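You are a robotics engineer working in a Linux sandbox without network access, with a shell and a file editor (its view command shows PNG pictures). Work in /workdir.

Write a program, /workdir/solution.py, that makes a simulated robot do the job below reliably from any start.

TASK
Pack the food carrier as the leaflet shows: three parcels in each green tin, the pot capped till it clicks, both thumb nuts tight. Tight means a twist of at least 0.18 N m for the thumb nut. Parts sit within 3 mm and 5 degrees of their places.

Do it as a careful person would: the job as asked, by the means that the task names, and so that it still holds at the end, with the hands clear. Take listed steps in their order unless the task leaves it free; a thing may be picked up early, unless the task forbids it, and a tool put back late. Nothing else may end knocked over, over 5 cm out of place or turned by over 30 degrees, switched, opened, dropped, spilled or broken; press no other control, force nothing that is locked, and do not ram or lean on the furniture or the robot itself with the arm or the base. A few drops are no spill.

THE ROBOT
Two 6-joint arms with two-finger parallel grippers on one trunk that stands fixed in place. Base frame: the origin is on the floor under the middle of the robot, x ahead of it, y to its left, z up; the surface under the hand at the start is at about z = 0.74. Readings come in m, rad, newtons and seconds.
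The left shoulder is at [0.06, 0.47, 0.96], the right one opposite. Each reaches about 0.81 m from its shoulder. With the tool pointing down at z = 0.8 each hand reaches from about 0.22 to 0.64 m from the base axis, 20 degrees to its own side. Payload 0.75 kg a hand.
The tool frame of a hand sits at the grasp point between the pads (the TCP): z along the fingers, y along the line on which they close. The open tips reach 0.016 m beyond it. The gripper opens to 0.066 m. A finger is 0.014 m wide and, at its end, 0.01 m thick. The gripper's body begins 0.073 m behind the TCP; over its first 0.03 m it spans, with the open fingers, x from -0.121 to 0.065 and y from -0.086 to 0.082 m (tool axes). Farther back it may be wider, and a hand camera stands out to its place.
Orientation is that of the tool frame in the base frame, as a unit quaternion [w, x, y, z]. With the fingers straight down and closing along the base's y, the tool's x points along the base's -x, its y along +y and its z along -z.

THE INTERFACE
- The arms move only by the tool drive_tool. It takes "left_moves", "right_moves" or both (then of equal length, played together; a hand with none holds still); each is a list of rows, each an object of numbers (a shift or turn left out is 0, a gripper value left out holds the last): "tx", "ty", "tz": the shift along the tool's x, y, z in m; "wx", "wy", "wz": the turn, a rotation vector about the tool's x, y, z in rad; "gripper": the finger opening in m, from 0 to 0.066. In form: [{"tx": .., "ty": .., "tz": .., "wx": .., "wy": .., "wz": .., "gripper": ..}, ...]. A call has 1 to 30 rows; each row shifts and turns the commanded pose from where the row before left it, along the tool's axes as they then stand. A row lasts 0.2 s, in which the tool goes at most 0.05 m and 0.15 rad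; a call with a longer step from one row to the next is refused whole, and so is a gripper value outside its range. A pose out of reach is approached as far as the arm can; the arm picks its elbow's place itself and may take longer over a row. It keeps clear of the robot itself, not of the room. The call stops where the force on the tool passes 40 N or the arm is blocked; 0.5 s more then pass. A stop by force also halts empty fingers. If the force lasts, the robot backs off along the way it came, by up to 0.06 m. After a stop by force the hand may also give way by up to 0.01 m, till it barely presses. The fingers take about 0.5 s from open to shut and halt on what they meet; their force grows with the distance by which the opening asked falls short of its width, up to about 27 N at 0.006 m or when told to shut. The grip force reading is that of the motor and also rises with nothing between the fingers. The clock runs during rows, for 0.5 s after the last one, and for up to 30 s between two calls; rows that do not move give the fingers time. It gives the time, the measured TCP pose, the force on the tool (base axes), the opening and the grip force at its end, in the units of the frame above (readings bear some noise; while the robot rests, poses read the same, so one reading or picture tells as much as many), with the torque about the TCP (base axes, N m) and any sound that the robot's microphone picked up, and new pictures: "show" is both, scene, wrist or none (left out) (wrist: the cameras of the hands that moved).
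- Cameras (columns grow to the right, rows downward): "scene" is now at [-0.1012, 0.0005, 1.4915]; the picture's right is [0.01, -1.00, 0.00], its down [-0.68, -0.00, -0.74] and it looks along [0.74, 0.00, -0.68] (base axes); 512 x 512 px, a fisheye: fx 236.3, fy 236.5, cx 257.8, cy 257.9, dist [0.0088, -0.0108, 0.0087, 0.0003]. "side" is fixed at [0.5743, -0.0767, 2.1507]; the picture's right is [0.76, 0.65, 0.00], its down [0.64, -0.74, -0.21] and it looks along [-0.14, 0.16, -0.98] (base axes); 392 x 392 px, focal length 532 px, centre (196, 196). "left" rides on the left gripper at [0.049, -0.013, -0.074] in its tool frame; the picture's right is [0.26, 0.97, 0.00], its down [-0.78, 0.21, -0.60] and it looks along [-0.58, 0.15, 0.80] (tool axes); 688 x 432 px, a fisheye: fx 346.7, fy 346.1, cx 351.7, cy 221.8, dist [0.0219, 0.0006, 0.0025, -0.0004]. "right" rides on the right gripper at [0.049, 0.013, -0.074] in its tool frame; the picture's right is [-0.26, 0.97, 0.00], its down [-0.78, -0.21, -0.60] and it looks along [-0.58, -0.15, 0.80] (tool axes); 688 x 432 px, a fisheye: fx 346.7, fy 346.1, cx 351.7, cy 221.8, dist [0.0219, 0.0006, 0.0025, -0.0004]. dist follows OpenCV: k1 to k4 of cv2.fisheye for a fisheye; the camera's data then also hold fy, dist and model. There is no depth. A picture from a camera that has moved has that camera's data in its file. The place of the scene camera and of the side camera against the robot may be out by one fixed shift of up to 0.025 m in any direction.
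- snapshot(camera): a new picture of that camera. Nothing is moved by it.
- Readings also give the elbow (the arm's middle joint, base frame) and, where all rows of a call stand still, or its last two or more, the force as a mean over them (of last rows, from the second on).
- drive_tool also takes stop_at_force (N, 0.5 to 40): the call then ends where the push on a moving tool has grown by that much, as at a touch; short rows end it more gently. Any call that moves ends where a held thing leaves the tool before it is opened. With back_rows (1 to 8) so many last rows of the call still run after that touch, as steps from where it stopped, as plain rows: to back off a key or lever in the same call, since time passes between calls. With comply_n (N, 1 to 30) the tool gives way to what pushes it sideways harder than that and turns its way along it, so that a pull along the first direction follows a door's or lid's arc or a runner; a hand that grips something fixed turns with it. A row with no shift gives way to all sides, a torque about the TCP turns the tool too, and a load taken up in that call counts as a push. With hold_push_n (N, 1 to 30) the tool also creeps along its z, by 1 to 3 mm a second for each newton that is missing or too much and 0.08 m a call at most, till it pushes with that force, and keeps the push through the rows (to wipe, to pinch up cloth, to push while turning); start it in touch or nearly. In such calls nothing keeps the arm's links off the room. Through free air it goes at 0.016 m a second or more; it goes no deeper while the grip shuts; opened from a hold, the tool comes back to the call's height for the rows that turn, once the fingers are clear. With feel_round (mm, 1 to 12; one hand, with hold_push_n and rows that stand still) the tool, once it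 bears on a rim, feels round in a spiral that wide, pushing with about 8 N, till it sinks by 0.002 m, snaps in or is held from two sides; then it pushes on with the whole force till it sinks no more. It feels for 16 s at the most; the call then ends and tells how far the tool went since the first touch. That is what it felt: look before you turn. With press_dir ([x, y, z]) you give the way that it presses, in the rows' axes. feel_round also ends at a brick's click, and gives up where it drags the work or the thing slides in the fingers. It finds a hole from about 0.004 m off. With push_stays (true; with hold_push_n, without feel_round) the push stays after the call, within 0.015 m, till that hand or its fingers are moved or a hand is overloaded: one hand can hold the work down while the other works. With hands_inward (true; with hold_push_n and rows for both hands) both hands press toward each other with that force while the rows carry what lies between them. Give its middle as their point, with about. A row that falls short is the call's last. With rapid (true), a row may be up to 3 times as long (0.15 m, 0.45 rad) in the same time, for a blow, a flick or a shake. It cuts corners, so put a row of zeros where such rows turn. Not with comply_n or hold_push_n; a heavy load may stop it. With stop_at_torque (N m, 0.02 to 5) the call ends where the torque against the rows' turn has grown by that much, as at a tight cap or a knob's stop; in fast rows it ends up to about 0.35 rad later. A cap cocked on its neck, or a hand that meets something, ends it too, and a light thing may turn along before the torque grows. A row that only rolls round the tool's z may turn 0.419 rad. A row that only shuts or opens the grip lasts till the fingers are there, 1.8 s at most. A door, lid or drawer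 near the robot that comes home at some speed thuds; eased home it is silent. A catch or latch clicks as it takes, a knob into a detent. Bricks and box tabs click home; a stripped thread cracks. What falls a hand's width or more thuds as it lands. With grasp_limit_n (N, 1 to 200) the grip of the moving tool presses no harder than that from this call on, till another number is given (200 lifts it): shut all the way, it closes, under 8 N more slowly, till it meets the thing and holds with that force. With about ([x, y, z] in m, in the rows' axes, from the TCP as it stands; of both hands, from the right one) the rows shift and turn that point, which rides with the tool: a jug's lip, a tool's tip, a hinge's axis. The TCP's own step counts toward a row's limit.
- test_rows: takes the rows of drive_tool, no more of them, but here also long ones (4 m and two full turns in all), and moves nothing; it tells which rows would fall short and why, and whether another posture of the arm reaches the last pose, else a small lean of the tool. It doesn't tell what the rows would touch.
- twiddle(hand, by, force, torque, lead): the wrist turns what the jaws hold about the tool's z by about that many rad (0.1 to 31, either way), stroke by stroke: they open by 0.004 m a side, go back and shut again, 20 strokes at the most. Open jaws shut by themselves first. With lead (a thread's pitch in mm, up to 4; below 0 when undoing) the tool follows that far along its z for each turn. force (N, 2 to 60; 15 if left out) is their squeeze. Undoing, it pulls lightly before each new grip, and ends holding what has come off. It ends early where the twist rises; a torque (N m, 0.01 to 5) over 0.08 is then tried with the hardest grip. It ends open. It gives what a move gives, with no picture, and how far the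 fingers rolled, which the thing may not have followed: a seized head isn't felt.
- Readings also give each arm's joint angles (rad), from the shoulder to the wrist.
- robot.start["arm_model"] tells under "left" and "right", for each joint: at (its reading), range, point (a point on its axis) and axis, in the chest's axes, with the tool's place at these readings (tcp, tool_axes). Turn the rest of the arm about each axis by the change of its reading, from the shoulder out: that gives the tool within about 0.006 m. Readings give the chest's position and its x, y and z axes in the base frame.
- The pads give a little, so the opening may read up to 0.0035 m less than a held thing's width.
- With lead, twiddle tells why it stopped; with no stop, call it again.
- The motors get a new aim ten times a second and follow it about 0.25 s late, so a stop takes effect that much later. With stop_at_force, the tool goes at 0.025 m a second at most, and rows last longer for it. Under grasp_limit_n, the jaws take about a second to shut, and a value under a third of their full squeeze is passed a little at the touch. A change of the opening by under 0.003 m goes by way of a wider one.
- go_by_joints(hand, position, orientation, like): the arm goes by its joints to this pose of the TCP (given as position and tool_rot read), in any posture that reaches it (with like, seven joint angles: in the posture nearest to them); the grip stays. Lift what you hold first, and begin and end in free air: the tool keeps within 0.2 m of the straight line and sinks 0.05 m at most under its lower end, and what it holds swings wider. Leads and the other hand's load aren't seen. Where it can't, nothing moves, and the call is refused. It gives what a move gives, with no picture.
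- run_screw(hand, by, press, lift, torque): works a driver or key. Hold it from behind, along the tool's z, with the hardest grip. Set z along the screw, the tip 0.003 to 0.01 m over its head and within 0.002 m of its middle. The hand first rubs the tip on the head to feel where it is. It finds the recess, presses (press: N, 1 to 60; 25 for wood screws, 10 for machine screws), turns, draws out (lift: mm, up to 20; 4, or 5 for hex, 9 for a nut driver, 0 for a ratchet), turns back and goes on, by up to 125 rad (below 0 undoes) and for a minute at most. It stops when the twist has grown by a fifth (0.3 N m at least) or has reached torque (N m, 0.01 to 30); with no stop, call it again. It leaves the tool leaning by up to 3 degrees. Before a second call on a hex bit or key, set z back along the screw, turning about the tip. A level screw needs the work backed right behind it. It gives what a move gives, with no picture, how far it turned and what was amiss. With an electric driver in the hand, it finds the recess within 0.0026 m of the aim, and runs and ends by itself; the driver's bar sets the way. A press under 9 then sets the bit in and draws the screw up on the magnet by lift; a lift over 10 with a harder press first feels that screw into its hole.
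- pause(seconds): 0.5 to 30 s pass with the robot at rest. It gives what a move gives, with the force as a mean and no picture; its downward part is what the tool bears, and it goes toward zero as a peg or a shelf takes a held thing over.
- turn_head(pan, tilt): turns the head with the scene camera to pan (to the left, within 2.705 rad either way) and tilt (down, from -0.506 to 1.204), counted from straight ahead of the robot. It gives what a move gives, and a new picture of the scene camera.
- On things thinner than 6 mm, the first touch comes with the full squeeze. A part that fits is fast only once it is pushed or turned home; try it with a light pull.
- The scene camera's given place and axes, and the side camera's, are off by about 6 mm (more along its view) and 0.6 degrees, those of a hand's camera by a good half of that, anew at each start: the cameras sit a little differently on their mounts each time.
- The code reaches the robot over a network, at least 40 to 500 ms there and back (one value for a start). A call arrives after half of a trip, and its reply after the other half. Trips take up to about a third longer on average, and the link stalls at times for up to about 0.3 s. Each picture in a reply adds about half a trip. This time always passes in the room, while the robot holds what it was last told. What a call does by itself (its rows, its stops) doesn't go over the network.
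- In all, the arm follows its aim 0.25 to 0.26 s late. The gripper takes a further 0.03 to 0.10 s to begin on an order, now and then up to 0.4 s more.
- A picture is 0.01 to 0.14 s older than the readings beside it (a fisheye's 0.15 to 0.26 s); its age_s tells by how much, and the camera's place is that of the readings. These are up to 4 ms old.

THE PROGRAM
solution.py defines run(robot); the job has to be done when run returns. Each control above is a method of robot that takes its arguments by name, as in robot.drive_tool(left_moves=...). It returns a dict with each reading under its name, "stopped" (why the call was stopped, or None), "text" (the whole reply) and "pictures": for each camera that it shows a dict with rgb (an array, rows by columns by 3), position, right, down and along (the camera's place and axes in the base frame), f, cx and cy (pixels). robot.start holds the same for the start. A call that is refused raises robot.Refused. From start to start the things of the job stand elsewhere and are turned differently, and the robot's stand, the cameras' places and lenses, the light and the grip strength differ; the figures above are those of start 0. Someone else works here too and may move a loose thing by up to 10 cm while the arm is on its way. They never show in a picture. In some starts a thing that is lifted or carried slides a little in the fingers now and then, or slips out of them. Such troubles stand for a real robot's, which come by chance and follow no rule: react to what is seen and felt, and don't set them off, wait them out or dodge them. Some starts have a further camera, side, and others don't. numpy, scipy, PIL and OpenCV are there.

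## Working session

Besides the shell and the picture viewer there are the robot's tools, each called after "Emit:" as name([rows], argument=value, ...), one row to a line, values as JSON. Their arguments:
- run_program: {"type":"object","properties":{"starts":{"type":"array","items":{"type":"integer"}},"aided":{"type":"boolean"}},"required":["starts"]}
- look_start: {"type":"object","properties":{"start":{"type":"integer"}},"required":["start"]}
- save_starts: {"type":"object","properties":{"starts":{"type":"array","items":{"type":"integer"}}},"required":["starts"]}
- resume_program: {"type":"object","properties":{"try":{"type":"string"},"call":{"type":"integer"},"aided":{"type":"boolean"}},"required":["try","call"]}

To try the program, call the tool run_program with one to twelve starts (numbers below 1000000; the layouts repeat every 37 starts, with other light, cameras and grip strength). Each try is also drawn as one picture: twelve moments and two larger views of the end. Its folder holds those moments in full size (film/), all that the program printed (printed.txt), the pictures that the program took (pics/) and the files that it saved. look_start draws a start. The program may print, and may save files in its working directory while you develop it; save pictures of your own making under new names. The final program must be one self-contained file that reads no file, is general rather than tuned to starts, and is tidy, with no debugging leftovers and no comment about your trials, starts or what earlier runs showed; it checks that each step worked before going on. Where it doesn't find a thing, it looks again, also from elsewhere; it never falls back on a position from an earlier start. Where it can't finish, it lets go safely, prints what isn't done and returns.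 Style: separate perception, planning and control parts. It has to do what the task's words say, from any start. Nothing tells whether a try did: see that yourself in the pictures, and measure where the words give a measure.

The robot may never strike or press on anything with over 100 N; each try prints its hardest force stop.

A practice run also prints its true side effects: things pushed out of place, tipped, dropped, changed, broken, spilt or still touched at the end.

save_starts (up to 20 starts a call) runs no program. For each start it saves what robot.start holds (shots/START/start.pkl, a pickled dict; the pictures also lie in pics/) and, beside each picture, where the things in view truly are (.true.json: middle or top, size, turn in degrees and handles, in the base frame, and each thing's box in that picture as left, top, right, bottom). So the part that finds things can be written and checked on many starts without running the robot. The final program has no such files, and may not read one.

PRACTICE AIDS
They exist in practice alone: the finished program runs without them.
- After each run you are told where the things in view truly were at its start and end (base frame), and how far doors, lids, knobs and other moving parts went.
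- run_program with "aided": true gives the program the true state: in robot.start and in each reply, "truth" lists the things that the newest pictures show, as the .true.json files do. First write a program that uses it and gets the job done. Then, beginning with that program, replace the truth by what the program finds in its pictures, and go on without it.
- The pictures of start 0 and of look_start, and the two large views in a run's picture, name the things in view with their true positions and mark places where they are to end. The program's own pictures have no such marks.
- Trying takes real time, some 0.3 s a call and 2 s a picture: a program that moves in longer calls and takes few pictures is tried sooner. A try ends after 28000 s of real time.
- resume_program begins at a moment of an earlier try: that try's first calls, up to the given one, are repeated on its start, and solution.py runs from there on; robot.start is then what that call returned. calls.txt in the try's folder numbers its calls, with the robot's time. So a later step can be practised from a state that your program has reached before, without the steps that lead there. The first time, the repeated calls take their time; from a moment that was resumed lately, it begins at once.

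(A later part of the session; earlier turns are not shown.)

```bash
cd /workdir && for s in 10 33; do sed -n '/checkpoint step 13/,$p' runs/024_start$s/notes.txt | grep -E "j6|checkpoint|TROUBLE" | cut -c1-180; done;  sed -n '/checkpoint step 15/,$p' runs/024_start15/notes.txt | grep -E "j6|checkpoint|TROUBLE" | cut -c1-180
```

```text
475 == checkpoint step 13 t  cpu 82.13
521    j6 -97.57 tq 79.20 sq 17.60 ame[373, 318, 809]y-89t0 lid[372, 319, 883]y91t0 nut[374, 239, 879]y153t0
528    j6 -148.68 tq -27.69 sq 18.10 ame[372, 317, 809]y-90t0 lid[372, 317, 883]y90t0 nut[372, 238, 879]y-147t0
535    j6 -148.51 tq 42.24 sq 18.80 ame[372, 316, 809]y-89t0 lid[372, 316, 883]y91t0 nut[374, 237, 878]y6t0
542    j6 -148.40 tq 3.68 sq 19.20 ame[372, 315, 809]y-90t0 lid[371, 316, 883]y90t0 nut[372, 236, 877]y68t0
549    j6 -91.79 tq 41.11 sq 18.90 ame[370, 313, 809]y-88t0 lid[370, 314, 883]y92t0 nut[372, 234, 877]y-165t0
558 == checkpoint step 14 t 1040.90 cpu 88.52
561 == checkpoint step 15 t  cpu 89.00
607    j6 -148.22 tq 126.30 sq 18.80 ame[370, 313, 809]y-88t0 lid[370, 314, 883]y92t0 nut[367, 392, 879]y-90t0 nut[372, 234, 877]y-164t0
614    j6 -148.40 tq 126.22 sq 17.40 ame[369, 314, 809]y-88t0 lid[369, 315, 883]y92t0 nut[366, 393, 879]y-19t0 nut[372, 235, 877]y-164t0
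621    j6 -148.40 tq 106.67 sq 17.90 ame[369, 314, 809]y-88t0 lid[369, 315, 883]y93t0 nut[366, 393, 878]y48t0 nut[372, 236, 877]y-164t0
628    j6 -148.68 tq 96.30 sq 19.50 ame[369, 315, 809]y-88t0 lid[369, 315, 883]y93t0 nut[366, 394, 877]y113t0 nut[373, 236, 877]y-164t0
635    j6 -148.40 tq 19.67 sq 19.10 ame[369, 315, 809]y-87t0 lid[368, 316, 883]y93t0 nut[365, 394, 876]y176t0 nut[373, 236, 877]y-164t0
642    j6 -148.80 tq 101.40 sq 18.90 ame[369, 315, 809]y-87t0 lid[368, 316, 883]y93t0 nut[364, 394, 875]y-124t0 nut[373, 236, 877]y-163t0
647    j6 -148.63 tq 134.29 sq 17.30 ame[368, 316, 809]y-87t0 lid[368, 316, 883]y93t0 nut[364, 394, 875]y-55t0 nut[373, 237, 877]y-163t0
653    j6 -148.40 tq 195.18 sq 18.90 ame[368, 316, 809]y-87t0 lid[368, 317, 884]y94t1 nut[363, 395, 874]y17t0 nut[373, 237, 877]y-163t0
659    j6 99.52 tq -159.11 sq 17.60 ame[368, 316, 809]y-87t0 lid[368, 317, 884]y94t1 nut[363, 395, 874]y-20t0 nut[373, 237, 877]y-163t0
663 == checkpoint step 16 t 1259.40 cpu 95.42
677    j6 -147.99 tq 50.80 sq 19.40 ame[368, 315, 809]y-87t0 lid[367, 316, 884]y93t1 nut[364, 394, 874]y-20t0 nut[371, 236, 876]y-101t0
684    j6 -148.22 tq 70.73 sq 19.30 ame[368, 315, 809]y-87t0 lid[367, 316, 883]y93t0 nut[364, 394, 874]y-19t0 nut[371, 236, 875]y-39t0
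691    j6 -129.89 tq -157.37 sq 17.60 ame[367, 314, 809]y-87t0 lid[367, 315, 883]y93t0 nut[364, 393, 874]y-20t0 nut[371, 235, 874]y51t0
698    j6 53.11 tq 82.11 sq 25.70 ame[367, 314, 809]y-88t0 lid[366, 314, 883]y92t0 nut[364, 393, 874]y-20t0 nut[369, 235, 874]y-27t0
704    j6 146.62 tq -36.30 sq 26.10 ame[367, 314, 809]y-88t0 lid[366, 314, 883]y92t0 nut[364, 392, 874]y-20t0 nut[370, 235, 874]y-28t0
711    j6 147.42 tq -67.38 sq 25.70 ame[367, 314, 809]y-88t0 lid[366, 314, 883]y92t0 nut[364, 392, 874]y-20t0 nut[370, 235, 874]y-28t0
716    j6 99.98 tq 280.87 sq 28.10 ame[367, 314, 809]y-88t0 lid[366, 314, 883]y92t0 nut[364, 392, 874]y-20t0 nut[370, 235, 874]y-28t0
720 == checkpoint step 17 t 1369.00 cpu 97.32
735    j6 133.10 tq -120.09 sq 23.50 ame[367, 314, 809]y-88t0 lid[366, 314, 883]y92t0 nut[364, 393, 874]y-20t0 nut[370, 235, 874]y-28t0
742    j6 134.70 tq -151.12 sq 23.70 ame[367, 314, 809]y-88t0 lid[366, 314, 883]y92t0 nut[364, 393, 874]y-20t0 nut[370, 235, 874]y-28t0
749    j6 100.38 tq 260.57 sq 23.90 ame[367, 314, 809]y-88t0 lid[366, 314, 883]y92t0 nut[364, 393, 874]y-20t0 nut[370, 235, 874]y-28t0
528 == checkpoint step 13 t  cpu 91.83
571    j6 -148.91 tq 69.51 sq 15.20 ame[345, 270, 809]y-90t0 lid[345, 269, 883]y90t0 nut[345, 191, 880]y21t0
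578    j6 -149.03 tq 24.62 sq 16.50 ame[344, 269, 809]y-91t0 lid[344, 268, 883]y89t0 nut[342, 190, 879]y89t0
585    j6 -149.03 tq 67.67 sq 17.50 ame[344, 268, 809]y-91t0 lid[344, 268, 883]y89t0 nut[343, 189, 878]y163t0
591    j6 -148.80 tq 21.88 sq 15.90 ame[344, 268, 809]y-91t0 lid[344, 268, 883]y89t0 nut[342, 189, 877]y-126t0
597    j6 -34.72 tq 107.71 sq 15.80 ame[344, 268, 809]y-91t0 lid[344, 268, 883]y89t0 nut[342, 189, 877]y59t0
606 == checkpoint step 14 t 1088.90 cpu 98.30
609 == checkpoint step 15 t  cpu 98.76
653    j6 -147.82 tq 109.21 sq 17.70 ame[343, 268, 809]y-91t0 lid[344, 268, 883]y89t0 nut[344, 347, 879]y39t0 nut[342, 189, 877]y59t0
660    j6 -148.63 tq 31.19 sq 18.00 ame[343, 268, 809]y-91t0 lid[344, 268, 883]y89t0 nut[344, 347, 879]y110t0 nut[342, 189, 877]y60t0
666    j6 -148.91 tq 12.59 sq 17.50 ame[343, 268, 809]y-90t0 lid[344, 268, 883]y90t0 nut[344, 347, 878]y-178t0 nut[343, 189, 877]y60t0
672    j6 -148.80 tq -19.04 sq 17.00 ame[343, 269, 809]y-90t0 lid[344, 268, 883]y89t0 nut[344, 348, 877]y-112t0 nut[342, 190, 877]y60t0
679    j6 -148.28 tq -8.79 sq 17.40 ame[343, 269, 809]y-90t0 lid[344, 268, 883]y90t0 nut[343, 348, 876]y-49t0 nut[343, 190, 877]y60t0
686    j6 -148.11 tq 40.54 sq 17.60 ame[343, 269, 809]y-90t0 lid[343, 269, 883]y90t0 nut[343, 348, 875]y13t0 nut[343, 190, 877]y60t0
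693    j6 -148.91 tq -17.25 sq 17.80 ame[342, 270, 809]y-90t0 lid[343, 269, 883]y90t0 nut[342, 349, 875]y75t0 nut[343, 191, 877]y61t0
699    j6 -148.28 tq 42.36 sq 15.80 ame[342, 270, 809]y-90t0 lid[343, 270, 884]y90t1 nut[342, 349, 874]y147t0 nut[343, 191, 877]y61t0
704    j6 92.30 tq -151.50 sq 16.30 ame[342, 270, 809]y-90t0 lid[343, 270, 884]y90t1 nut[342, 349, 874]y100t0 nut[342, 191, 877]y60t0
708 == checkpoint step 16 t 1295.10 cpu 106.02
724    j6 40.91 tq -12.15 sq 17.20 ame[342, 270, 809]y-90t0 lid[342, 270, 884]y90t1 nut[342, 349, 874]y100t0 nut[342, 191, 877]y3t0
731    j6 52.20 tq 49.33 sq 30.00 ame[342, 270, 809]y-90t0 lid[342, 271, 884]y90t1 nut[342, 349, 874]y100t0 nut[342, 191, 877]y-94t0
738    j6 52.20 tq 129.32 sq 29.20 ame[341, 270, 809]y-91t0 lid[341, 271, 884]y89t1 nut[342, 349, 874]y100t0 nut[340, 191, 877]y171t0
744    j6 52.31 tq 137.81 sq 30.00 ame[341, 269, 809]y-91t0 lid[341, 269, 884]y89t1 nut[342, 348, 874]y100t0 nut[340, 190, 876]y75t0
751    j6 51.80 tq -30.33 sq 29.70 ame[340, 269, 809]y-92t0 lid[340, 270, 884]y88t1 nut[343, 348, 874]y99t0 nut[338, 190, 876]y-23t0
758    j6 52.08 tq 12.21 sq 30.20 ame[340, 268, 809]y-92t0 lid[340, 269, 884]y88t1 nut[343, 347, 874]y99t0 nut[338, 189, 875]y-119t0
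765    j6 52.20 tq 52.34 sq 29.80 ame[341, 268, 809]y-91t0 lid[340, 268, 883]y88t0 nut[343, 347, 874]y99t0 nut[338, 189, 875]y145t0
772    j6 52.60 tq 158.23 sq 30.60 ame[340, 268, 809]y-92t0 lid[340, 268, 883]y87t0 nut[343, 347, 874]y98t0 nut[337, 189, 875]y49t0
772 TROUBLE the thumb nut does not get tight
793    j6 -37.01 tq -100.46 sq 17.40 ame[338, 267, 809]y-94t0 lid[338, 267, 883]y85t0 nut[344, 346, 874]y97t0 nut[333, 188, 874]y-123t0
800    j6 53.23 tq 227.59 sq 30.20 ame[338, 266, 809]y-95t0 lid[338, 266, 883]y85t0 nut[344, 345, 874]y96t0 nut[332, 188, 874]y148t0
807    j6 107.72 tq -60.76 sq 30.40 ame[337, 266, 809]y-95t0 lid[337, 266, 883]y84t0 nut[345, 345, 874]y95t0 nut[330, 188, 874]y131t0
814    j6 140.89 tq -11.09 sq 30.20 ame[337, 266, 809]y-95t0 lid[337, 266, 883]y84t0 nut[344, 345, 874]y96t0 nut[330, 187, 874]y129t0
821    j6 100.21 tq 333.67 sq 29.80 ame[337, 266, 809]y-96t0 lid[337, 266, 883]y84t0 nut[345, 345, 874]y95t0 nut[329, 187, 874]y128t0
825 == checkpoint step 17 t 1502.10 cpu 109.90
839    j6 145.59 tq -201.37 sq 30.20 ame[337, 266, 809]y-95t0 lid[337, 266, 883]y84t0 nut[344, 345, 874]y95t0 nut[329, 187, 874]y129t0
846    j6 120.78 tq 7.28 sq 30.90 ame[337, 266, 809]y-95t0 lid[337, 266, 883]y84t0 nut[344, 345, 874]y95t0 nut[329, 188, 874]y129t0
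853    j6 98.38 tq 71.42 sq 30.00 ame[337, 266, 809]y-96t0 lid[337, 266, 883]y84t0 nut[345, 345, 874]y95t0 nut[329, 188, 874]y128t0
856 == checkpoint step 15 t  cpu 127.17
907    j6 -149.43 tq 95.62 sq 18.40 ame[369, 265, 809]y-77t0 lid[369, 265, 883]y103t0 nut[386, 188, 876]y-24t0 nut[352, 343, 879]y79t0
914    j6 -149.71 tq -35.83 sq 19.40 ame[368, 267, 809]y-77t0 lid[369, 267, 883]y103t0 nut[386, 190, 876]y-24t0 nut[351, 344, 879]y148t0
921    j6 -149.83 tq -12.77 sq 18.40 ame[368, 268, 809]y-77t0 lid[368, 268, 883]y104t0 nut[386, 191, 876]y-23t0 nut[350, 344, 878]y-147t0
928    j6 -149.43 tq 104.30 sq 19.20 ame[368, 268, 809]y-76t0 lid[368, 268, 883]y104t0 nut[387, 191, 876]y-23t0 nut[349, 345, 877]y-85t0
934    j6 -149.48 tq -6.67 sq 17.90 ame[368, 268, 809]y-76t0 lid[368, 268, 883]y104t0 nut[387, 191, 876]y-23t0 nut[349, 345, 876]y-26t0
941    j6 -149.60 tq 54.11 sq 18.60 ame[367, 269, 809]y-75t0 lid[367, 269, 883]y105t0 nut[387, 192, 876]y-22t0 nut[347, 345, 875]y42t0
948    j6 -149.20 tq 54.91 sq 18.40 ame[367, 269, 809]y-75t0 lid[367, 269, 883]y105t0 nut[387, 193, 876]y-22t0 nut[347, 345, 875]y109t0
954    j6 -148.40 tq 150.81 sq 18.30 ame[367, 269, 809]y-75t0 lid[367, 270, 884]y105t1 nut[387, 193, 876]y-22t0 nut[347, 346, 874]y176t0
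961    j6 116.48 tq -155.42 sq 18.80 ame[367, 269, 809]y-75t0 lid[367, 270, 884]y105t1 nut[387, 193, 876]y-22t0 nut[346, 346, 874]y166t0
965 == checkpoint step 16 t 1823.80 cpu 133.86
980    j6 59.59 tq -63.68 sq 19.40 ame[363, 269, 809]y-79t0 lid[363, 269, 884]y101t1 nut[378, 191, 876]y-84t0 nut[349, 346, 874]y162t0
984 TROUBLE the thumb nut is not where it was
1003    j6 135.79 tq -91.85 sq 20.40 ame[359, 261, 809]y-72t0 lid[359, 262, 884]y108t1 nut[384, 186, 876]y-75t0 nut[334, 336, 874]y170t0
1010    j6 52.71 tq 55.96 sq 25.30 ame[359, 261, 809]y-72t0 lid[358, 262, 884]y108t1 nut[383, 187, 877]y-171t0 nut[334, 337, 874]y170t0
1016    j6 52.60 tq 29.35 sq 25.60 ame[359, 261, 809]y-72t0 lid[358, 261, 884]y108t1 nut[383, 186, 876]y92t0 nut[335, 336, 874]y170t0
1021    j6 52.43 tq 37.75 sq 25.80 ame[359, 261, 809]y-72t0 lid[358, 261, 884]y108t1 nut[383, 186, 875]y-5t0 nut[335, 336, 874]y170t0
1027    j6 52.08 tq -33.44 sq 25.30 ame[359, 261, 809]y-72t0 lid[358, 261, 884]y108t1 nut[383, 186, 875]y-100t0 nut[335, 336, 874]y170t0
1033    j6 52.43 tq 54.76 sq 25.90 ame[359, 261, 809]y-72t0 lid[358, 261, 883]y107t0 nut[383, 186, 875]y163t0 nut[335, 336, 874]y170t0
1040    j6 52.08 tq 25.68 sq 25.10 ame[358, 261, 809]y-73t0 lid[358, 261, 883]y107t1 nut[382, 186, 875]y66t0 nut[335, 337, 874]y169t0
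1047    j6 52.48 tq 66.56 sq 25.50 ame[358, 261, 809]y-73t0 lid[357, 262, 883]y107t1 nut[381, 186, 875]y-27t0 nut[335, 337, 874]y169t0
1047 TROUBLE the thumb nut does not get tight
1068    j6 52.88 tq 159.23 sq 25.30 ame[358, 261, 809]y-73t0 lid[357, 261, 883]y106t0 nut[380, 185, 874]y-124t0 nut[335, 336, 874]y168t0
1075    j6 53.23 tq 214.14 sq 22.60 ame[356, 260, 809]y-76t0 lid[355, 260, 883]y104t0 nut[375, 184, 874]y155t0 nut[336, 337, 874]y166t0
1082    j6 129.60 tq -223.17 sq 26.40 ame[356, 260, 809]y-75t0 lid[355, 260, 883]y104t0 nut[376, 183, 874]y137t0 nut[336, 336, 874]y166t0
1089    j6 137.11 tq -122.27 sq 24.30 ame[356, 260, 809]y-76t0 lid[355, 260, 883]y104t0 nut[375, 183, 874]y131t0 nut[336, 336, 874]y166t0
1096    j6 100.78 tq 408.06 sq 24.80 ame[355, 260, 809]y-77t0 lid[355, 260, 883]y103t0 nut[373, 183, 874]y102t0 nut[337, 337, 874]y165t0
1100 == checkpoint step 17 t 2046.30 cpu 140.12
1114    j6 146.68 tq -38.91 sq 26.60 ame[355, 260, 809]y-76t0 lid[354, 260, 883]y103t0 nut[373, 183, 874]y101t0 nut[336, 337, 874]y165t0
1121    j6 148.11 tq -173.22 sq 26.30 ame[355, 260, 809]y-76t0 lid[354, 260, 883]y103t0 nut[373, 183, 874]y101t0 nut[336, 337, 874]y165t0
1128    j6 99.58 tq 179.52 sq 27.80 ame[355, 260, 809]y-76t0 lid[354, 260, 883]y103t0 nut[373, 183, 874]y101t0 nut[336, 337, 874]y165t0
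```

```bash
cd /workdir && for s in 10 33 9 15; do echo "== $s"; sed -n '/checkpoint step 13/,$p' runs/024_start$s/notes.txt | grep -E " nut nut| nut thumb|checkpoint|j6" | awk '/checkpoint/{printf "\n%s %s: ",$4,$5; next} /j6/{printf "(%d) ",$3; next} {printf "%s ",$NF}'; echo; done; sed -n '/checkpoint step 16/,$p' runs/024_start15/notes.txt | head -60 | cut -c1-200
```

```text
== 10

step 13: (-97) 131.96 (-148) 131.32 (-148) 130.62 (-148) 129.67 (-91) 128.90 
step 14: 
step 15: (-148) 132.03 (-148) 131.17 (-148) 130.23 (-148) 129.47 (-148) 128.40 (-148) 127.44 (-148) 126.70 (-148) 126.18 (99) 
step 16: 128.84 129.09 (-147) 128.26 (-148) 127.19 (-129) 126.30 (53) 126.35 (146) 126.15 (147) 126.16 (99) 
step 17: 126.40 125.92 (133) 125.93 (134) 126.04 (100) 
== 33

step 13: (-148) 132.04 (-149) 131.23 (-149) 130.54 (-148) 129.51 (-34) 129.12 
step 14: 
step 15: (-147) 131.94 (-148) 131.30 (-148) 130.64 (-148) 129.58 (-148) 128.55 (-148) 127.90 (-148) 126.97 (-148) 126.40 (92) 
step 16: 129.29 129.14 (40) 128.89 (52) 128.81 (52) 128.43 (52) 128.42 (51) 127.92 (52) 127.66 (52) 127.52 (52) 127.53 127.29 (-37) 126.78 (53) 126.61 (107) 126.60 (140) 126.64 (100) 
step 17: 126.61 126.16 (145) 126.09 (120) 126.05 (98) 
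== 9

step 13: (-82) 131.13 (-148) 130.23 (-148) 129.30 (40) 129.16 
step 14: 
step 15: (-123) 131.31 (-148) 130.62 (-148) 129.73 (-148) 128.37 (-148) 128.13 (-148) 127.18 (-148) 126.17 (-148) 125.33 (119) 
step 16: 129.05 129.54 (0) 129.01 (52) 128.56 (52) 128.55 (52) 127.98 (52) 127.77 (52) 127.74 (52) 127.22 (52) 126.90 127.16 (51) 126.84 (52) 126.57 (52) 126.25 (52) 125.94 (62) 125.64 (124) 125.50 (100) 
step 17: 125.45 125.76 (143) 125.43 (148) 125.29 (99) 
== 15

step 13: (-141) 131.90 (-148) 131.29 (-148) 130.59 (-147) 129.58 (-57) 129.18 
step 14: 
step 15: (-149) 131.57 (-149) 130.89 (-149) 129.71 (-149) 128.98 (-149) 128.08 (-149) 127.37 (-149) 126.55 (-148) 125.68 (116) 
step 16: 128.93 129.07 (59) 128.69 128.76 (135) 128.74 (52) 128.65 (52) 128.22 (52) 128.22 (52) 127.55 (52) 127.52 (52) 127.21 (52) 126.62 127.01 (52) 126.79 (53) 126.40 (129) 126.31 (137) 126.29 (100) 
step 17: 126.44 125.83 (146) 125.93 (148) 125.88 (99) 
965 == checkpoint step 16 t 1823.80 cpu 133.86
966 test ok
967   l p [392.  271.6 956.8] e [ 1.4 -1.4  3.  -0.  -0.5 -0. ] F [-0.3 -0.5  3.4] w 65.80 
968   fit lid [-3.   3.7  0.1 -0.   0.   2.4] support 0.67 0.92
968 frame frame [371.5 266.7 739.6] yaw 104.8 tilt 0.0 err [ 4.4 -2.4 -0.4] yaw -0.2 truetilt 0
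969 test ok
970   l p [392.2 191.5 914. ] e [ 0.6  1.3 -0.7  0.5 -0.   0.2] F [ 1.7 -0.9  4.4] w 38.40 
971   fit thumb nut [ 0.2 -0.  -0.2 -0.1 -0.   0. ] support 0.97 0.97
971 nut thumb nut [391.8 190.2 868.5] yaw 104.8 tilt 0.1 err [ 4.8 -2.8  0.5] yaw -53.2 truetilt 0 128.93
972   l p [391.  190.  908.6] e [-0.8 -0.2 -0.9  0.   0.2 -0.2] F [1.  0.  2.8] w 38.40 
973   l p [392.  189.7 892.8] e [ 0.2 -0.5  1.3 -0.1 -0.1  0. ] F [ 1.6 -1.1  3.8] w 38.40 
974   l p [392.1 189.9 891.7] e [ 0.2 -0.3  0.2 -0.2 -0.2  0. ] F [ 1.2 -1.1  3.9] w 32.30 
975   l p [392.  190.  891.1] e [ 0.1 -0.2 -0.4 -0.2 -0.2  0. ] F [ 1.6 -1.3  3.7] w 32.30 
976   l p [391.8 190.9 888.7] e [ 0.2  0.7 -2.8 -0.  -0.2  0.1] F [ 2.4 -1.9  3.1] w 32.30 
977   fit thumb nut [-0.9  0.7  0.1 -0.1 -0.  -0. ] support 0.73 0.85
977 nut thumb nut [391.  190.9 868.6] yaw 104.8 tilt 0.1 err [ 3.9 -2.1  0.6] yaw -53.2 truetilt 0 129.07
978   l p [391.  191.7 887.5] e [-0.6  1.5 -4.   0.1 -0.1  0.2] F [ 3.6 -3.3  1.8] w 32.30 
979   l p [390.8 191.8 887.4] e [-0.7  1.6 -4.   0.2 -0.1  0.1] F [ 2.3 -2.7  0.9] w 24.80 
980   l p [391.  191.5 887.3] e [  -0.6    1.4   -4.2    0.3    0.4 -151.7] F [ 2.7 -0.6  1.8] w 24.10 stopped in row 10 (left hand): the torque grew by the amount asked; the commanded pose is now the
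980    j6 59.59 tq -63.68 sq 19.40 ame[363, 269, 809]y-79t0 lid[363, 269, 884]y101t1 nut[378, 191, 876]y-84t0 nut[349, 346, 874]y162t0
981   l p [390.7 191.3 887.4] e [-0.3 -0.2  0.  -0.1  0.1  0.5] F [ 0.6 -0.4  0.4] w 32.00 
982   l p [390.1 192.  887.4] e [-0.9  0.5  0.1  0.1  0.3  0.5] F [-6.2  5.1 -1.5] w 32.00 
983   l p [389.8 191.2 887.6] e [-1.  -0.2  0.2 -0.1  0.3  0.5] F [-1.1  0.4 -1.1] w 32.00 
984   fit thumb nut [-1.4 -3.1 -1.  -0.  -0.  -0. ] support 0.15 0.17
984 TROUBLE the thumb nut is not where it was
985   l p [389.8 191.1 887.7] e [-1.  -0.3  0.3 -0.1  0.3  0.5] F [-0.9  0.7 -0.1] w 32.00 
986   l p [391.2 189.3 944.2] e [ 1.4 -1.8  6.6 -0.4 -0.5  0.2] F [ 0.8 -1.  -5.4] w 32.00 
987 test ok
988   l p [389.7 275.1 960.8] e [ 2.5 -2.2  6.9 -0.9 -0.9  0.2] F [ 0.3 -1.4  4.9] w 66.00 
989   fit lid [-3.5 -4.   0.  -0.   0.   0.1] support 0.13 0.19
989   fit lid [ 0.   0.   0.  -0.   0.   0.2] support 0.63 0.93
989 frame frame [363.9 259.2 739.6] yaw 108.4 tilt 0.0 err [ 4.9 -1.9 -0.4] yaw -0.6 truetilt 0
990 test ok
991   l p [378.2 271.9 953.3] e [-0.7  1.  -0.7  0.2  0.2 -0.3] F [ 1.1 -1.2  4.6] w 66.00 
992   fit lid [ 0.1  0.1  0.1 -0.   0.  -0. ] support 0.67 0.95
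992 frame frame [364.1 259.2 739.7] yaw 108.4 tilt 0.0 err [ 5.1 -1.8 -0.3] yaw -0.6 truetilt 0
993 test ok
994   l p [389.  184.9 913.9] e [ 0.   0.7 -0.8  0.3  0.2  0.1] F [-0.4 -0.1  3.8] w 37.70 
995   fit thumb nut [ 0.4 -0.3 -0.4 -0.  -0.1  0. ] support 0.98 0.98
995 nut thumb nut [389.4 183.9 868.4] yaw 108.4 tilt 0.1 err [ 4.4 -3.1  0.4] yaw -4.6 truetilt 0 128.69
996   l p [389.4 182.9 892. ] e [-0.  -1.   0.6 -0.1 -0.3  0.2] F [ 2.1 -0.6  4.2] w 37.70 
997   l p [389.2 182.5 890.9] e [-0.2 -1.4 -0.4 -0.2 -0.1 -0.2] F [-0.7  1.   4.3] w 31.60 
998   l p [388.5 183.  889.8] e [-0.9 -0.9 -1.5 -0.2 -0.1 -0.2] F [ 2.3 -2.   4.4] w 31.60 
999   l p [388.5 183.9 887.7] e [-0.6 -0.  -3.7 -0.2 -0.  -0.3] F [-2.5  1.8 -0.6] w 31.60 
1000   fit thumb nut [-1.   0.8  0.1 -0.  -0.  -0. ] support 0.70 0.79
1000 nut thumb nut [388.4 184.7 868.4] yaw 108.4 tilt 0.1 err [ 3.4 -2.3  0.4] yaw -4.6 truetilt 0 128.76
1001   l p [387.7 184.7 887.5] e [-1.5  0.7 -3.9  0.   0.2 -0.2] F [-0.2  0.4 -0.5] w 31.60 
1002   l p [388.1 185.4 887.6] e [-1.1  1.4 -3.8  0.1  0.1 -0.2] F [ 2.3 -2.1  0.8] w 24.60 
1003   l p [388.6 186.5 887.8] e [ -0.6   2.7  -3.6  -0.1   0.4 -74.9] F [-1.9  1.1  1.2] w 24.80 stopped in row 3 (left hand): the torque grew by the amount asked; the commanded pose is now the measu
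1003    j6 135.79 tq -91.85 sq 20.40 ame[359, 261, 809]y-72t0 lid[359, 262, 884]y108t1 nut[384, 186, 876]y-75t0 nut[334, 336, 874]y170t0
1004   l p [388.5 186.3 887.8] e [-0.1 -0.2  0.  -0.  -0.   0.2] F [-1.8  1.5  0.3] w 31.90 
1005   l p [388.1 186.7 887.9] e [-0.5  0.2  0.1  0.1  0.2  0.4] F [-3.7  3.5 -1.7] w 31.90 
1006   l p [387.2 186.  887.8] e [-1.4 -0.5  0.1  0.3  0.1  0.4] F [-1.5  2.1 -2.2] w 31.90 
1007   fit thumb nut [-0.1 -0.3 -0.  -0.  -0.  -0. ] support 0.72 0.86
1007 nut thumb nut [388.3 184.4 868.4] yaw 108.4 tilt 0.1 err [ 4.2 -1.6  0.4] yaw 3.4 truetilt 0 128.74
1008   l p [387.  185.5 888.7] e [-1.6 -0.9  1.   0.3  0.2  0.3] F [-5.9  5.  -2.8] w 31.90 
1009   l p [387.5 186.  888.5] e [-1.1 -0.4  0.8  0.3  0.2  0.4] F [-2.9  2.4 -0.2] w 24.40 
1010   l p [390.1 184.8 889.1] e [ 1.3 -1.7  1.3  0.  -0.1  1. ] F [-3.7  3.7  0.8] w 24.30 
1010    j6 52.71 tq 55.96 sq 25.30 ame[359, 261, 809]y-72t0 lid[358, 262, 884]y108t1 nut[383, 187, 877]y-171t0 nut[334, 337, 874]y170t0
1011   l p [390.  184.6 889.1] e [ 1.2 -1.9  1.3 -0.  -0.1  0.4] F [-2.9  2.4 -2.4] w 32.40 
```

```bash
cd /workdir && sed -n '/^251 pull/,/^290 /p' runs/024_start10/notes.txt | grep -vE "fit|test ok" | cut -c1-170; echo; sed -n '/^491 pull/,/^56[0-9] /p' runs/024_start15/notes.txt | grep -vE "fit|test ok" | cut -c1-170; sed -n '/^239 packed/,/^251 /p' runs/024_start10/notes.txt | grep -vE "fit|test ok" | cut -c1-170
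```

```text
251 pull parcel right [-95.8 -72.2  -0. ] None
253   l p [ 329.3  500.6 1029.3] e [-0.7  0.6 -0.7 -0.5  0.4  0.1] F [-1.   0.3  1.2] w 66.10 
255   r p [580.  -90.4 806.1] e [-0.3 -1.6 -7.7 -0.9  0.5 -0. ] F [3.8 2.3 3.8] w 66.20 
256 seen parcel [640.9 -34.6 739.9] yaw 95.0 tilt 0.0 err [-0.1  2.4 -0.6] yaw -0.0 truetilt 0
258   r p [634.7 -39.4 797.9] e [-1.6 -1.3 -5.1  0.1  0.7 -0.3] F [-18.8 -15.1   4. ] w 0.00 
259   r p [638.3 -37.4 785.7] e [ 1.9  0.7  2.6  0.  -0.4  0.1] F [-19.5 -16.2   3.9] w 0.00 
260   r p [637.1 -37.7 782.9] e [ 0.7  0.3 -0.1  0.1 -0.2 -0.2] F [-21.6 -17.4   5. ] w 0.00 
261   r p [636.9 -36.1 774.9] e [ 0.5  2.   4.9  0.4 -0.4  0.3] F [-5.2 -2.9  4.8] w 0.00 
262   r p [ 540.2 -109.7  774.3] e [-0.3  0.6  4.3 -0.1 -0.1  0.2] F [12.6  9.6 -9. ] w 0.00 
263   r p [ 540.1 -109.7  774.6] e [-0.4  0.6  4.6 -0.1 -0.1  0.3] F [ 6.7  4.2 -6.1] w 0.00 
264   r p [ 540.8 -109.4  775.1] e [ 0.3  0.8  5.1 -0.1 -0.2  0.2] F [-2.2 -3.5 -4.3] w 0.00 
265   r p [ 541.5 -109.   776.1] e [ 1.   1.2  6.1  0.  -0.3  0.1] F [-4.3 -3.6 -3.8] w 0.00 
265 slid parcel [640.9 -34.6 739.9] yaw 95.0 tilt 0.0 err [ 5.9  6.4 -0.6] yaw -0.0 truetilt 0 [-95.4 -73.    1.2]
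266   r p [ 540.1 -109.   809.8] e [-1.4  0.  -6.3 -0.5  0.8  0.1] F [-0.5  0.4 -9.1] w 0.00 
270   r p [ 499.8 -146.7  942.8] e [ 0.7  2.7 -1.9  0.2  0.1  0.3] F [2.5 1.2 4.7] w 66.00 
271 found parcel [636.2 -38.8 739.9] yaw 95.5 tilt 0.0 err [ 1.2  2.3 -0.6] yaw 0.5 truetilt 0
271 pull parcel right [ -86.2 -110.3   -0. ] None
273   r p [575.1 -93.5 811.8] e [ 0.3 -0.6 -1.8 -0.3  0.1 -0.2] F [1.7 1.  4.8] w 66.00 
274 seen parcel [635.5 -38.9 739.7] yaw 95.9 tilt 0.1 err [ 0.5  2.1 -0.8] yaw 0.9 truetilt 0
276   r p [632.5 -42.3 804.6] e [ 1.6  0.1  1.7  0.2 -0.4 -0.2] F [2.4 1.5 4.5] w 0.10 
277   r p [628.9 -42.8 779.1] e [-2.  -0.4 -3.8 -0.2  0.8  0.1] F [-18.1 -14.2   4.7] w 0.10 
278   r p [631.6 -42.6 783. ] e [ 0.7 -0.2  0.1 -0.  -0.4  0.1] F [-19.8 -16.7   5.1] w 0.10 
279   r p [631.1 -41.1 772.3] e [0.2 1.3 2.4 0.3 0.2 0.1] F [-6.7 -5.   4.7] w 0.10 
280   r p [ 544.1 -151.3  773.9] e [-0.6  1.4  4.1  0.4  0.  -0.1] F [11.2  5.8 -9.7] w 0.10 
281   r p [ 544.1 -151.3  774. ] e [-0.6  1.4  4.2  0.4  0.  -0.1] F [ 11.6   5.6 -10. ] w 0.10 
282   r p [ 545.1 -152.4  774.6] e [ 0.4  0.3  4.7  0.4 -0.1 -0. ] F [ 6.2  3.8 -7.1] w 0.10 
283   r p [ 545.1 -152.4  774.8] e [ 0.4  0.3  4.9  0.5 -0.  -0.2] F [ 7.8  4.8 -6.2] w 0.10 
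283 slid parcel [635.5 -38.9 739.7] yaw 95.9 tilt 0.1 err [30.5 40.1 -0.8] yaw 0.9 truetilt 0 [ -86.  -111.3    2.5]
284   r p [ 544.4 -152.9  812.5] e [-0.7 -0.5 -2.2 -0.5  0.4  0.2] F [ 9.2  6.  -7.5] w 0.10 
288   r p [ 502.  -187.7  944.5] e [ 1.2  1.2 -0.2 -0.3 -0.1  0.2] F [2.  1.3 5. ] w 65.80 
289 found parcel [605.9 -77.1 739.9] yaw 95.3 tilt 0.0 err [ 0.9  1.9 -0.6] yaw 0.3 truetilt 0

491 pull parcel right [-127.4  -58.1   -0. ] None
493   r p [ 622.  -218.2  819.8] e [-0.   2.1 -2.7 -0.1  0.4  0.3] F [3.6 1.6 4.3] w 66.00 
494 seen parcel [ 688.1 -182.4  739.9] yaw 132.4 tilt 0.0 err [ 1.1 -4.4 -0.6] yaw -0.6 truetilt 0
496   r p [ 683.1 -186.6  803.7] e [-1.1 -2.3  0.2  0.  -0.1 -0.3] F [2.7 2.6 3.8] w 0.00 
497   r p [ 684.3 -185.   781.3] e [ 0.1 -0.8 -2.2 -0.2  0.2 -0.2] F [-18.3  -7.6   3.9] w 0.00 
498   r p [ 684.2 -183.2  772.6] e [-0.   1.   2.1  0.2 -0.   0.2] F [-13.7  -5.9   6.2] w 0.00 
499   r p [ 556.2 -238.8  775.7] e [-0.6  3.4  5.2  0.4 -0.2  0.3] F [12.   5.2 -6.5] w 0.00 
500   r p [ 557.8 -242.1  775.8] e [ 0.9  0.1  5.3  0.3 -0.3  0.4] F [10.6  5.2 -6.7] w 0.00 
501   r p [ 556.9 -242.6  775.1] e [ 0.  -0.4  4.6  0.3 -0.3  0.3] F [11.2  4.7 -7.8] w 0.00 
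502   r p [ 556.7 -242.4  775.3] e [-0.1 -0.1  4.8  0.4 -0.4  0.2] F [ 8.6  3.4 -5.7] w 0.00 
502 slid parcel [ 688.1 -182.4  739.9] yaw 132.4 tilt 0.0 err [ 6.1 -2.4 -0.6] yaw 0.4 truetilt 0 [-127.4  -59.1    2.7]
503   r p [ 555.7 -241.6  815.5] e [-1.   0.7  0.2 -0.   0.3 -0.4] F [-1.3  0.4 -8.2] w 0.00 
507   r p [ 522.6 -265.4  950.4] e [ 1.1  0.5 -1.4 -0.2  0.  -0. ] F [2.8 1.3 5. ] w 66.20 
508 found parcel [ 684.6 -184.4  740. ] yaw 132.2 tilt 0.0 err [ 2.6 -4.4 -0.5] yaw 0.2 truetilt 0
508 pull parcel right [-109.2  -49.7   -0. ] None
510   r p [ 617.8 -222.1  821. ] e [ 0.8  0.7 -1.4 -0.   0.3 -0.2] F [3.7 0.6 4. ] w 66.20 
511 seen parcel [ 683.7 -184.6  739.9] yaw 132.2 tilt 0.0 err [ 1.7 -4.6 -0.6] yaw 0.2 truetilt 0
513   r p [ 675.9 -187.   798.8] e [-3.9 -0.7 -4.7 -0.3  0.6  0. ] F [-8.2 -3.3  4.5] w 0.20 
514   r p [ 681.7 -184.8  786.7] e [ 1.9  1.6  3.2  0.3 -0.3  0.1] F [-15.8  -7.3   5.3] w 0.20 
515   r p [ 679.3 -189.7  779.7] e [-0.5 -3.4 -3.8 -0.3  0.3 -0.2] F [-12.3  -6.5   4.1] w 0.20 
516   r p [ 680.9 -181.3  789.8] e [ 1.1  5.   6.3  0.3 -1.   0.2] F [-2.  -1.4  4. ] w 0.20 
517   r p [ 678.9 -189.6  779.1] e [-1.  -3.3 -4.4 -0.2  0.9  0.1] F [-17.   -7.9   3.9] w 0.20 
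518   r p [ 678.3 -186.9  782.9] e [-1.5 -0.5 -0.6  0.2  0.2 -0.3] F [-19.1  -7.6   4.4] w 0.20 
519   r p [ 683.1 -183.5  786.5] e [ 3.3  2.8  3.  -0.1 -0.9  0.3] F [-15.   -7.5   3.8] w 0.20 
520   r p [ 678.6 -186.3  772.4] e [-1.2  0.   1.9  0.2  0.2 -0.1] F [-0.6  0.7  7.1] w 0.20 
521   r p [ 570.3 -238.1  773.4] e [-0.3 -2.1  2.9  0.5  0.   0. ] F [12.6  4.5 -8.1] w 0.20 
522   r p [ 569.9 -238.   773.5] e [-0.7 -1.9  3.   0.5  0.  -0.1] F [13.7  4.2 -7.8] w 0.20 
523   r p [ 568.7 -236.1  773.5] e [-1.9 -0.1  3.   0.5  0.1 -0.1] F [11.5  3.7 -7.8] w 0.20 
524   r p [ 568.6 -236.   773.7] e [-2.   0.   3.2  0.5  0.1 -0.1] F [10.6  4.6 -7.8] w 0.20 
524 slid parcel [ 683.7 -184.6  739.9] yaw 132.2 tilt 0.0 err [31.7 10.4 -0.6] yaw 0.2 truetilt 0 [-110.   -49.7    1.3]
525   r p [ 566.7 -234.7  812.1] e [-1.9  1.3 -1.6 -0.3  0.2  0. ] F [-0.5  1.1 -8.5] w 0.20 
529   r p [ 536.2 -256.5  950.2] e [ 0.8  3.2 -1.6 -0.4  0.1 -0.1] F [4.1 1.1 4.9] w 66.00 
530 found parcel [ 654.5 -199.3  740. ] yaw 131.6 tilt 0.0 err [ 2.5 -4.3 -0.5] yaw -0.4 truetilt 0
530 TROUBLE the parcel is out of reach
531   r p [ 536.1 -256.6  949.8] e [-0.1 -0.1 -0.4 -0.   0.  -0. ] F [3.8 1.8 4. ] w 66.00 
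532   r p [ 537.  -256.7 1001.2] e [ 1.  -0.1  1.4  0.1 -0.1 -0.1] F [-18.7  -8.1  -5.8] w 66.00 
536   r p [ 579.4 -240.2  939.4] e [-3.  -0.7 -1.1  0.2 -0.   0.3] F [9.5 5.1 4. ] w 66.00 
537 found parcel [ 654.2 -199.1  740.2] yaw 131.7 tilt 0.0 err [ 2.2 -4.1 -0.3] yaw -0.3 truetilt 0
539 pull parcel right [-91.1 -41.3  -0. ] 12.96
541   r p [ 593.6 -234.   831.3] e [ 0.2  0.2  2.2 -0.1  0.3 -0.1] F [-0.2 -0.1  4.6] w 66.00 
542 seen parcel [ 653.2 -199.4  740.1] yaw 131.7 tilt 0.0 err [ 1.2 -4.4 -0.4] yaw -0.3 truetilt 0
544   r p [ 655.3 -199.7  800.1] e [ 3.4  0.3 -4.1 -0.2 -0.2  0. ] F [-7.1 -4.5  3.2] w 0.00 
545   r p [ 650.4 -200.9  782.6] e [-1.6 -0.9 -1.6 -0.   0.3 -0.4] F [7.1 2.8 2.4] w 0.00 
546   r p [ 653.  -198.6  786.8] e [ 1.   1.4  2.6 -0.  -0.5  0.5] F [-16.7  -8.2   2.5] w 0.00 
547   r p [ 649.8 -201.4  780.5] e [-2.2 -1.4 -3.7 -0.1  0.7 -0.3] F [-18.9  -7.1   3.4] w 0.00 
548   r p [ 656.2 -198.2  792.7] e [ 4.3  1.8  8.5  0.4 -1.3  0. ] F [0.4 0.  4.2] w 0.00 
549   r p [ 647.7 -200.4  778.7] e [-4.3 -0.4 -5.4 -0.2  1.1 -0.1] F [5.4 2.2 3.2] w 0.00 
550   r p [ 654.5 -200.7  785.4] e [ 2.5 -0.7  1.3 -0.1 -0.5  0.1] F [-12.5  -5.4   3.7] w 0.00 
551   r p [ 651.8 -200.1  772.7] e [-0.2 -0.2  1.5 -0.  -0.   0. ] F [-5.5 -3.5  5.2] w 0.00 
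552   r p [ 562.5 -240.8  773.8] e [ 1.6  0.6  2.6  0.  -0.3  0.1] F [13.4  4.5 -6.2] w 0.00 
553   r p [ 559.7 -240.7  774.3] e [-1.2  0.7  3.1  0.  -0.2  0.1] F [14.3  5.2 -6.5] w 0.00 
554   r p [ 559.6 -240.8  774.3] e [-1.3  0.6  3.1  0.  -0.2  0.1] F [10.6  4.4 -6.1] w 0.00 
555   r p [ 559.7 -240.9  774.5] e [-1.2  0.5  3.3 -0.1 -0.3  0.3] F [ 7.5  3.7 -6.9] w 0.00 
555 slid parcel [ 653.2 -199.4  740.1] yaw 131.7 tilt 0.0 err [ 4.2 -3.4 -0.4] yaw -0.3 truetilt 0 [-92.1 -40.7   1.8]
556   r p [ 561.7 -240.4  815.9] e [ 2.   0.5  1.4  0.3 -0.   0. ] F [ 4.7  1.7 -7.6] w 0.00 
560   r p [ 523.6 -268.3  952. ] e [ 0.6 -2.1  0.2  0.4 -0.  -0.2] F [2.6 0.7 5.6] w 66.00 
239 packed parcel [409.6 325.4 789.6] yaw -88.0 tilt 0.3 err [0.7 2.4 0.1] yaw -0.0 truetilt 0 [ 3.   3.1 -0.   0.  -0.   0.2]
239 == checkpoint laid t  cpu 54.48
241   l p [414.4 324.8 853.5] e [ 0.2 -0.1  0.4 -0.   0.3  0.1] F [ 2.7 -0.8  4.4] w 0.20 
242   l p [414.2 324.7 832.6] e [-0.1 -0.2 -0.5 -0.2  0.1  0.2] F [ 2.3 -0.1  4.7] w 0.20 
243   l p [414.5 325.2 821.4] e [ 0.3  0.3  1.4  0.1 -0.1 -0.2] F [ 2.2 -0.9  9.5] w 0.20 
244   l p [413.2 324.1 821.5] e [ 1.9  2.3  1.5  0.2 -0.5 -0.1] F [ 7.7 -1.8 -1.4] w 0.20 
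245   l p [412.5 322.2 821.7] e [ 1.2  0.4  1.7  0.2 -0.5 -0. ] F [ 9.7 -3.5 -2.6] w 0.20 
246   l p [411.  321.2 821.7] e [-0.3 -0.5  1.7  0.2 -0.4 -0.2] F [12.  -4.9 -3.1] w 0.20 
247   l p [410.8 321.2 821.7] e [-0.5 -0.5  1.7  0.2 -0.5 -0.2] F [11.3 -4.2 -2. ] w 0.20 
247 slid parcel [409.6 325.4 789.6] yaw -88.0 tilt 0.3 err [2.7 6.4 0.1] yaw -0.0 truetilt 0 [-3.7 -3.9  0.3]
248   l p [408.6 321.4 859.2] e [-2.2  0.2 -2.5  0.1  0.5 -0.2] F [ 1.3 -0.1 -8.5] w 0.20 
250   l p [382.7 328.6 942.3] e [-0.7 -1.1 -1.7  0.  -0.2 -0.2] F [ 2.1 -0.1  5.3] w 66.10 
```

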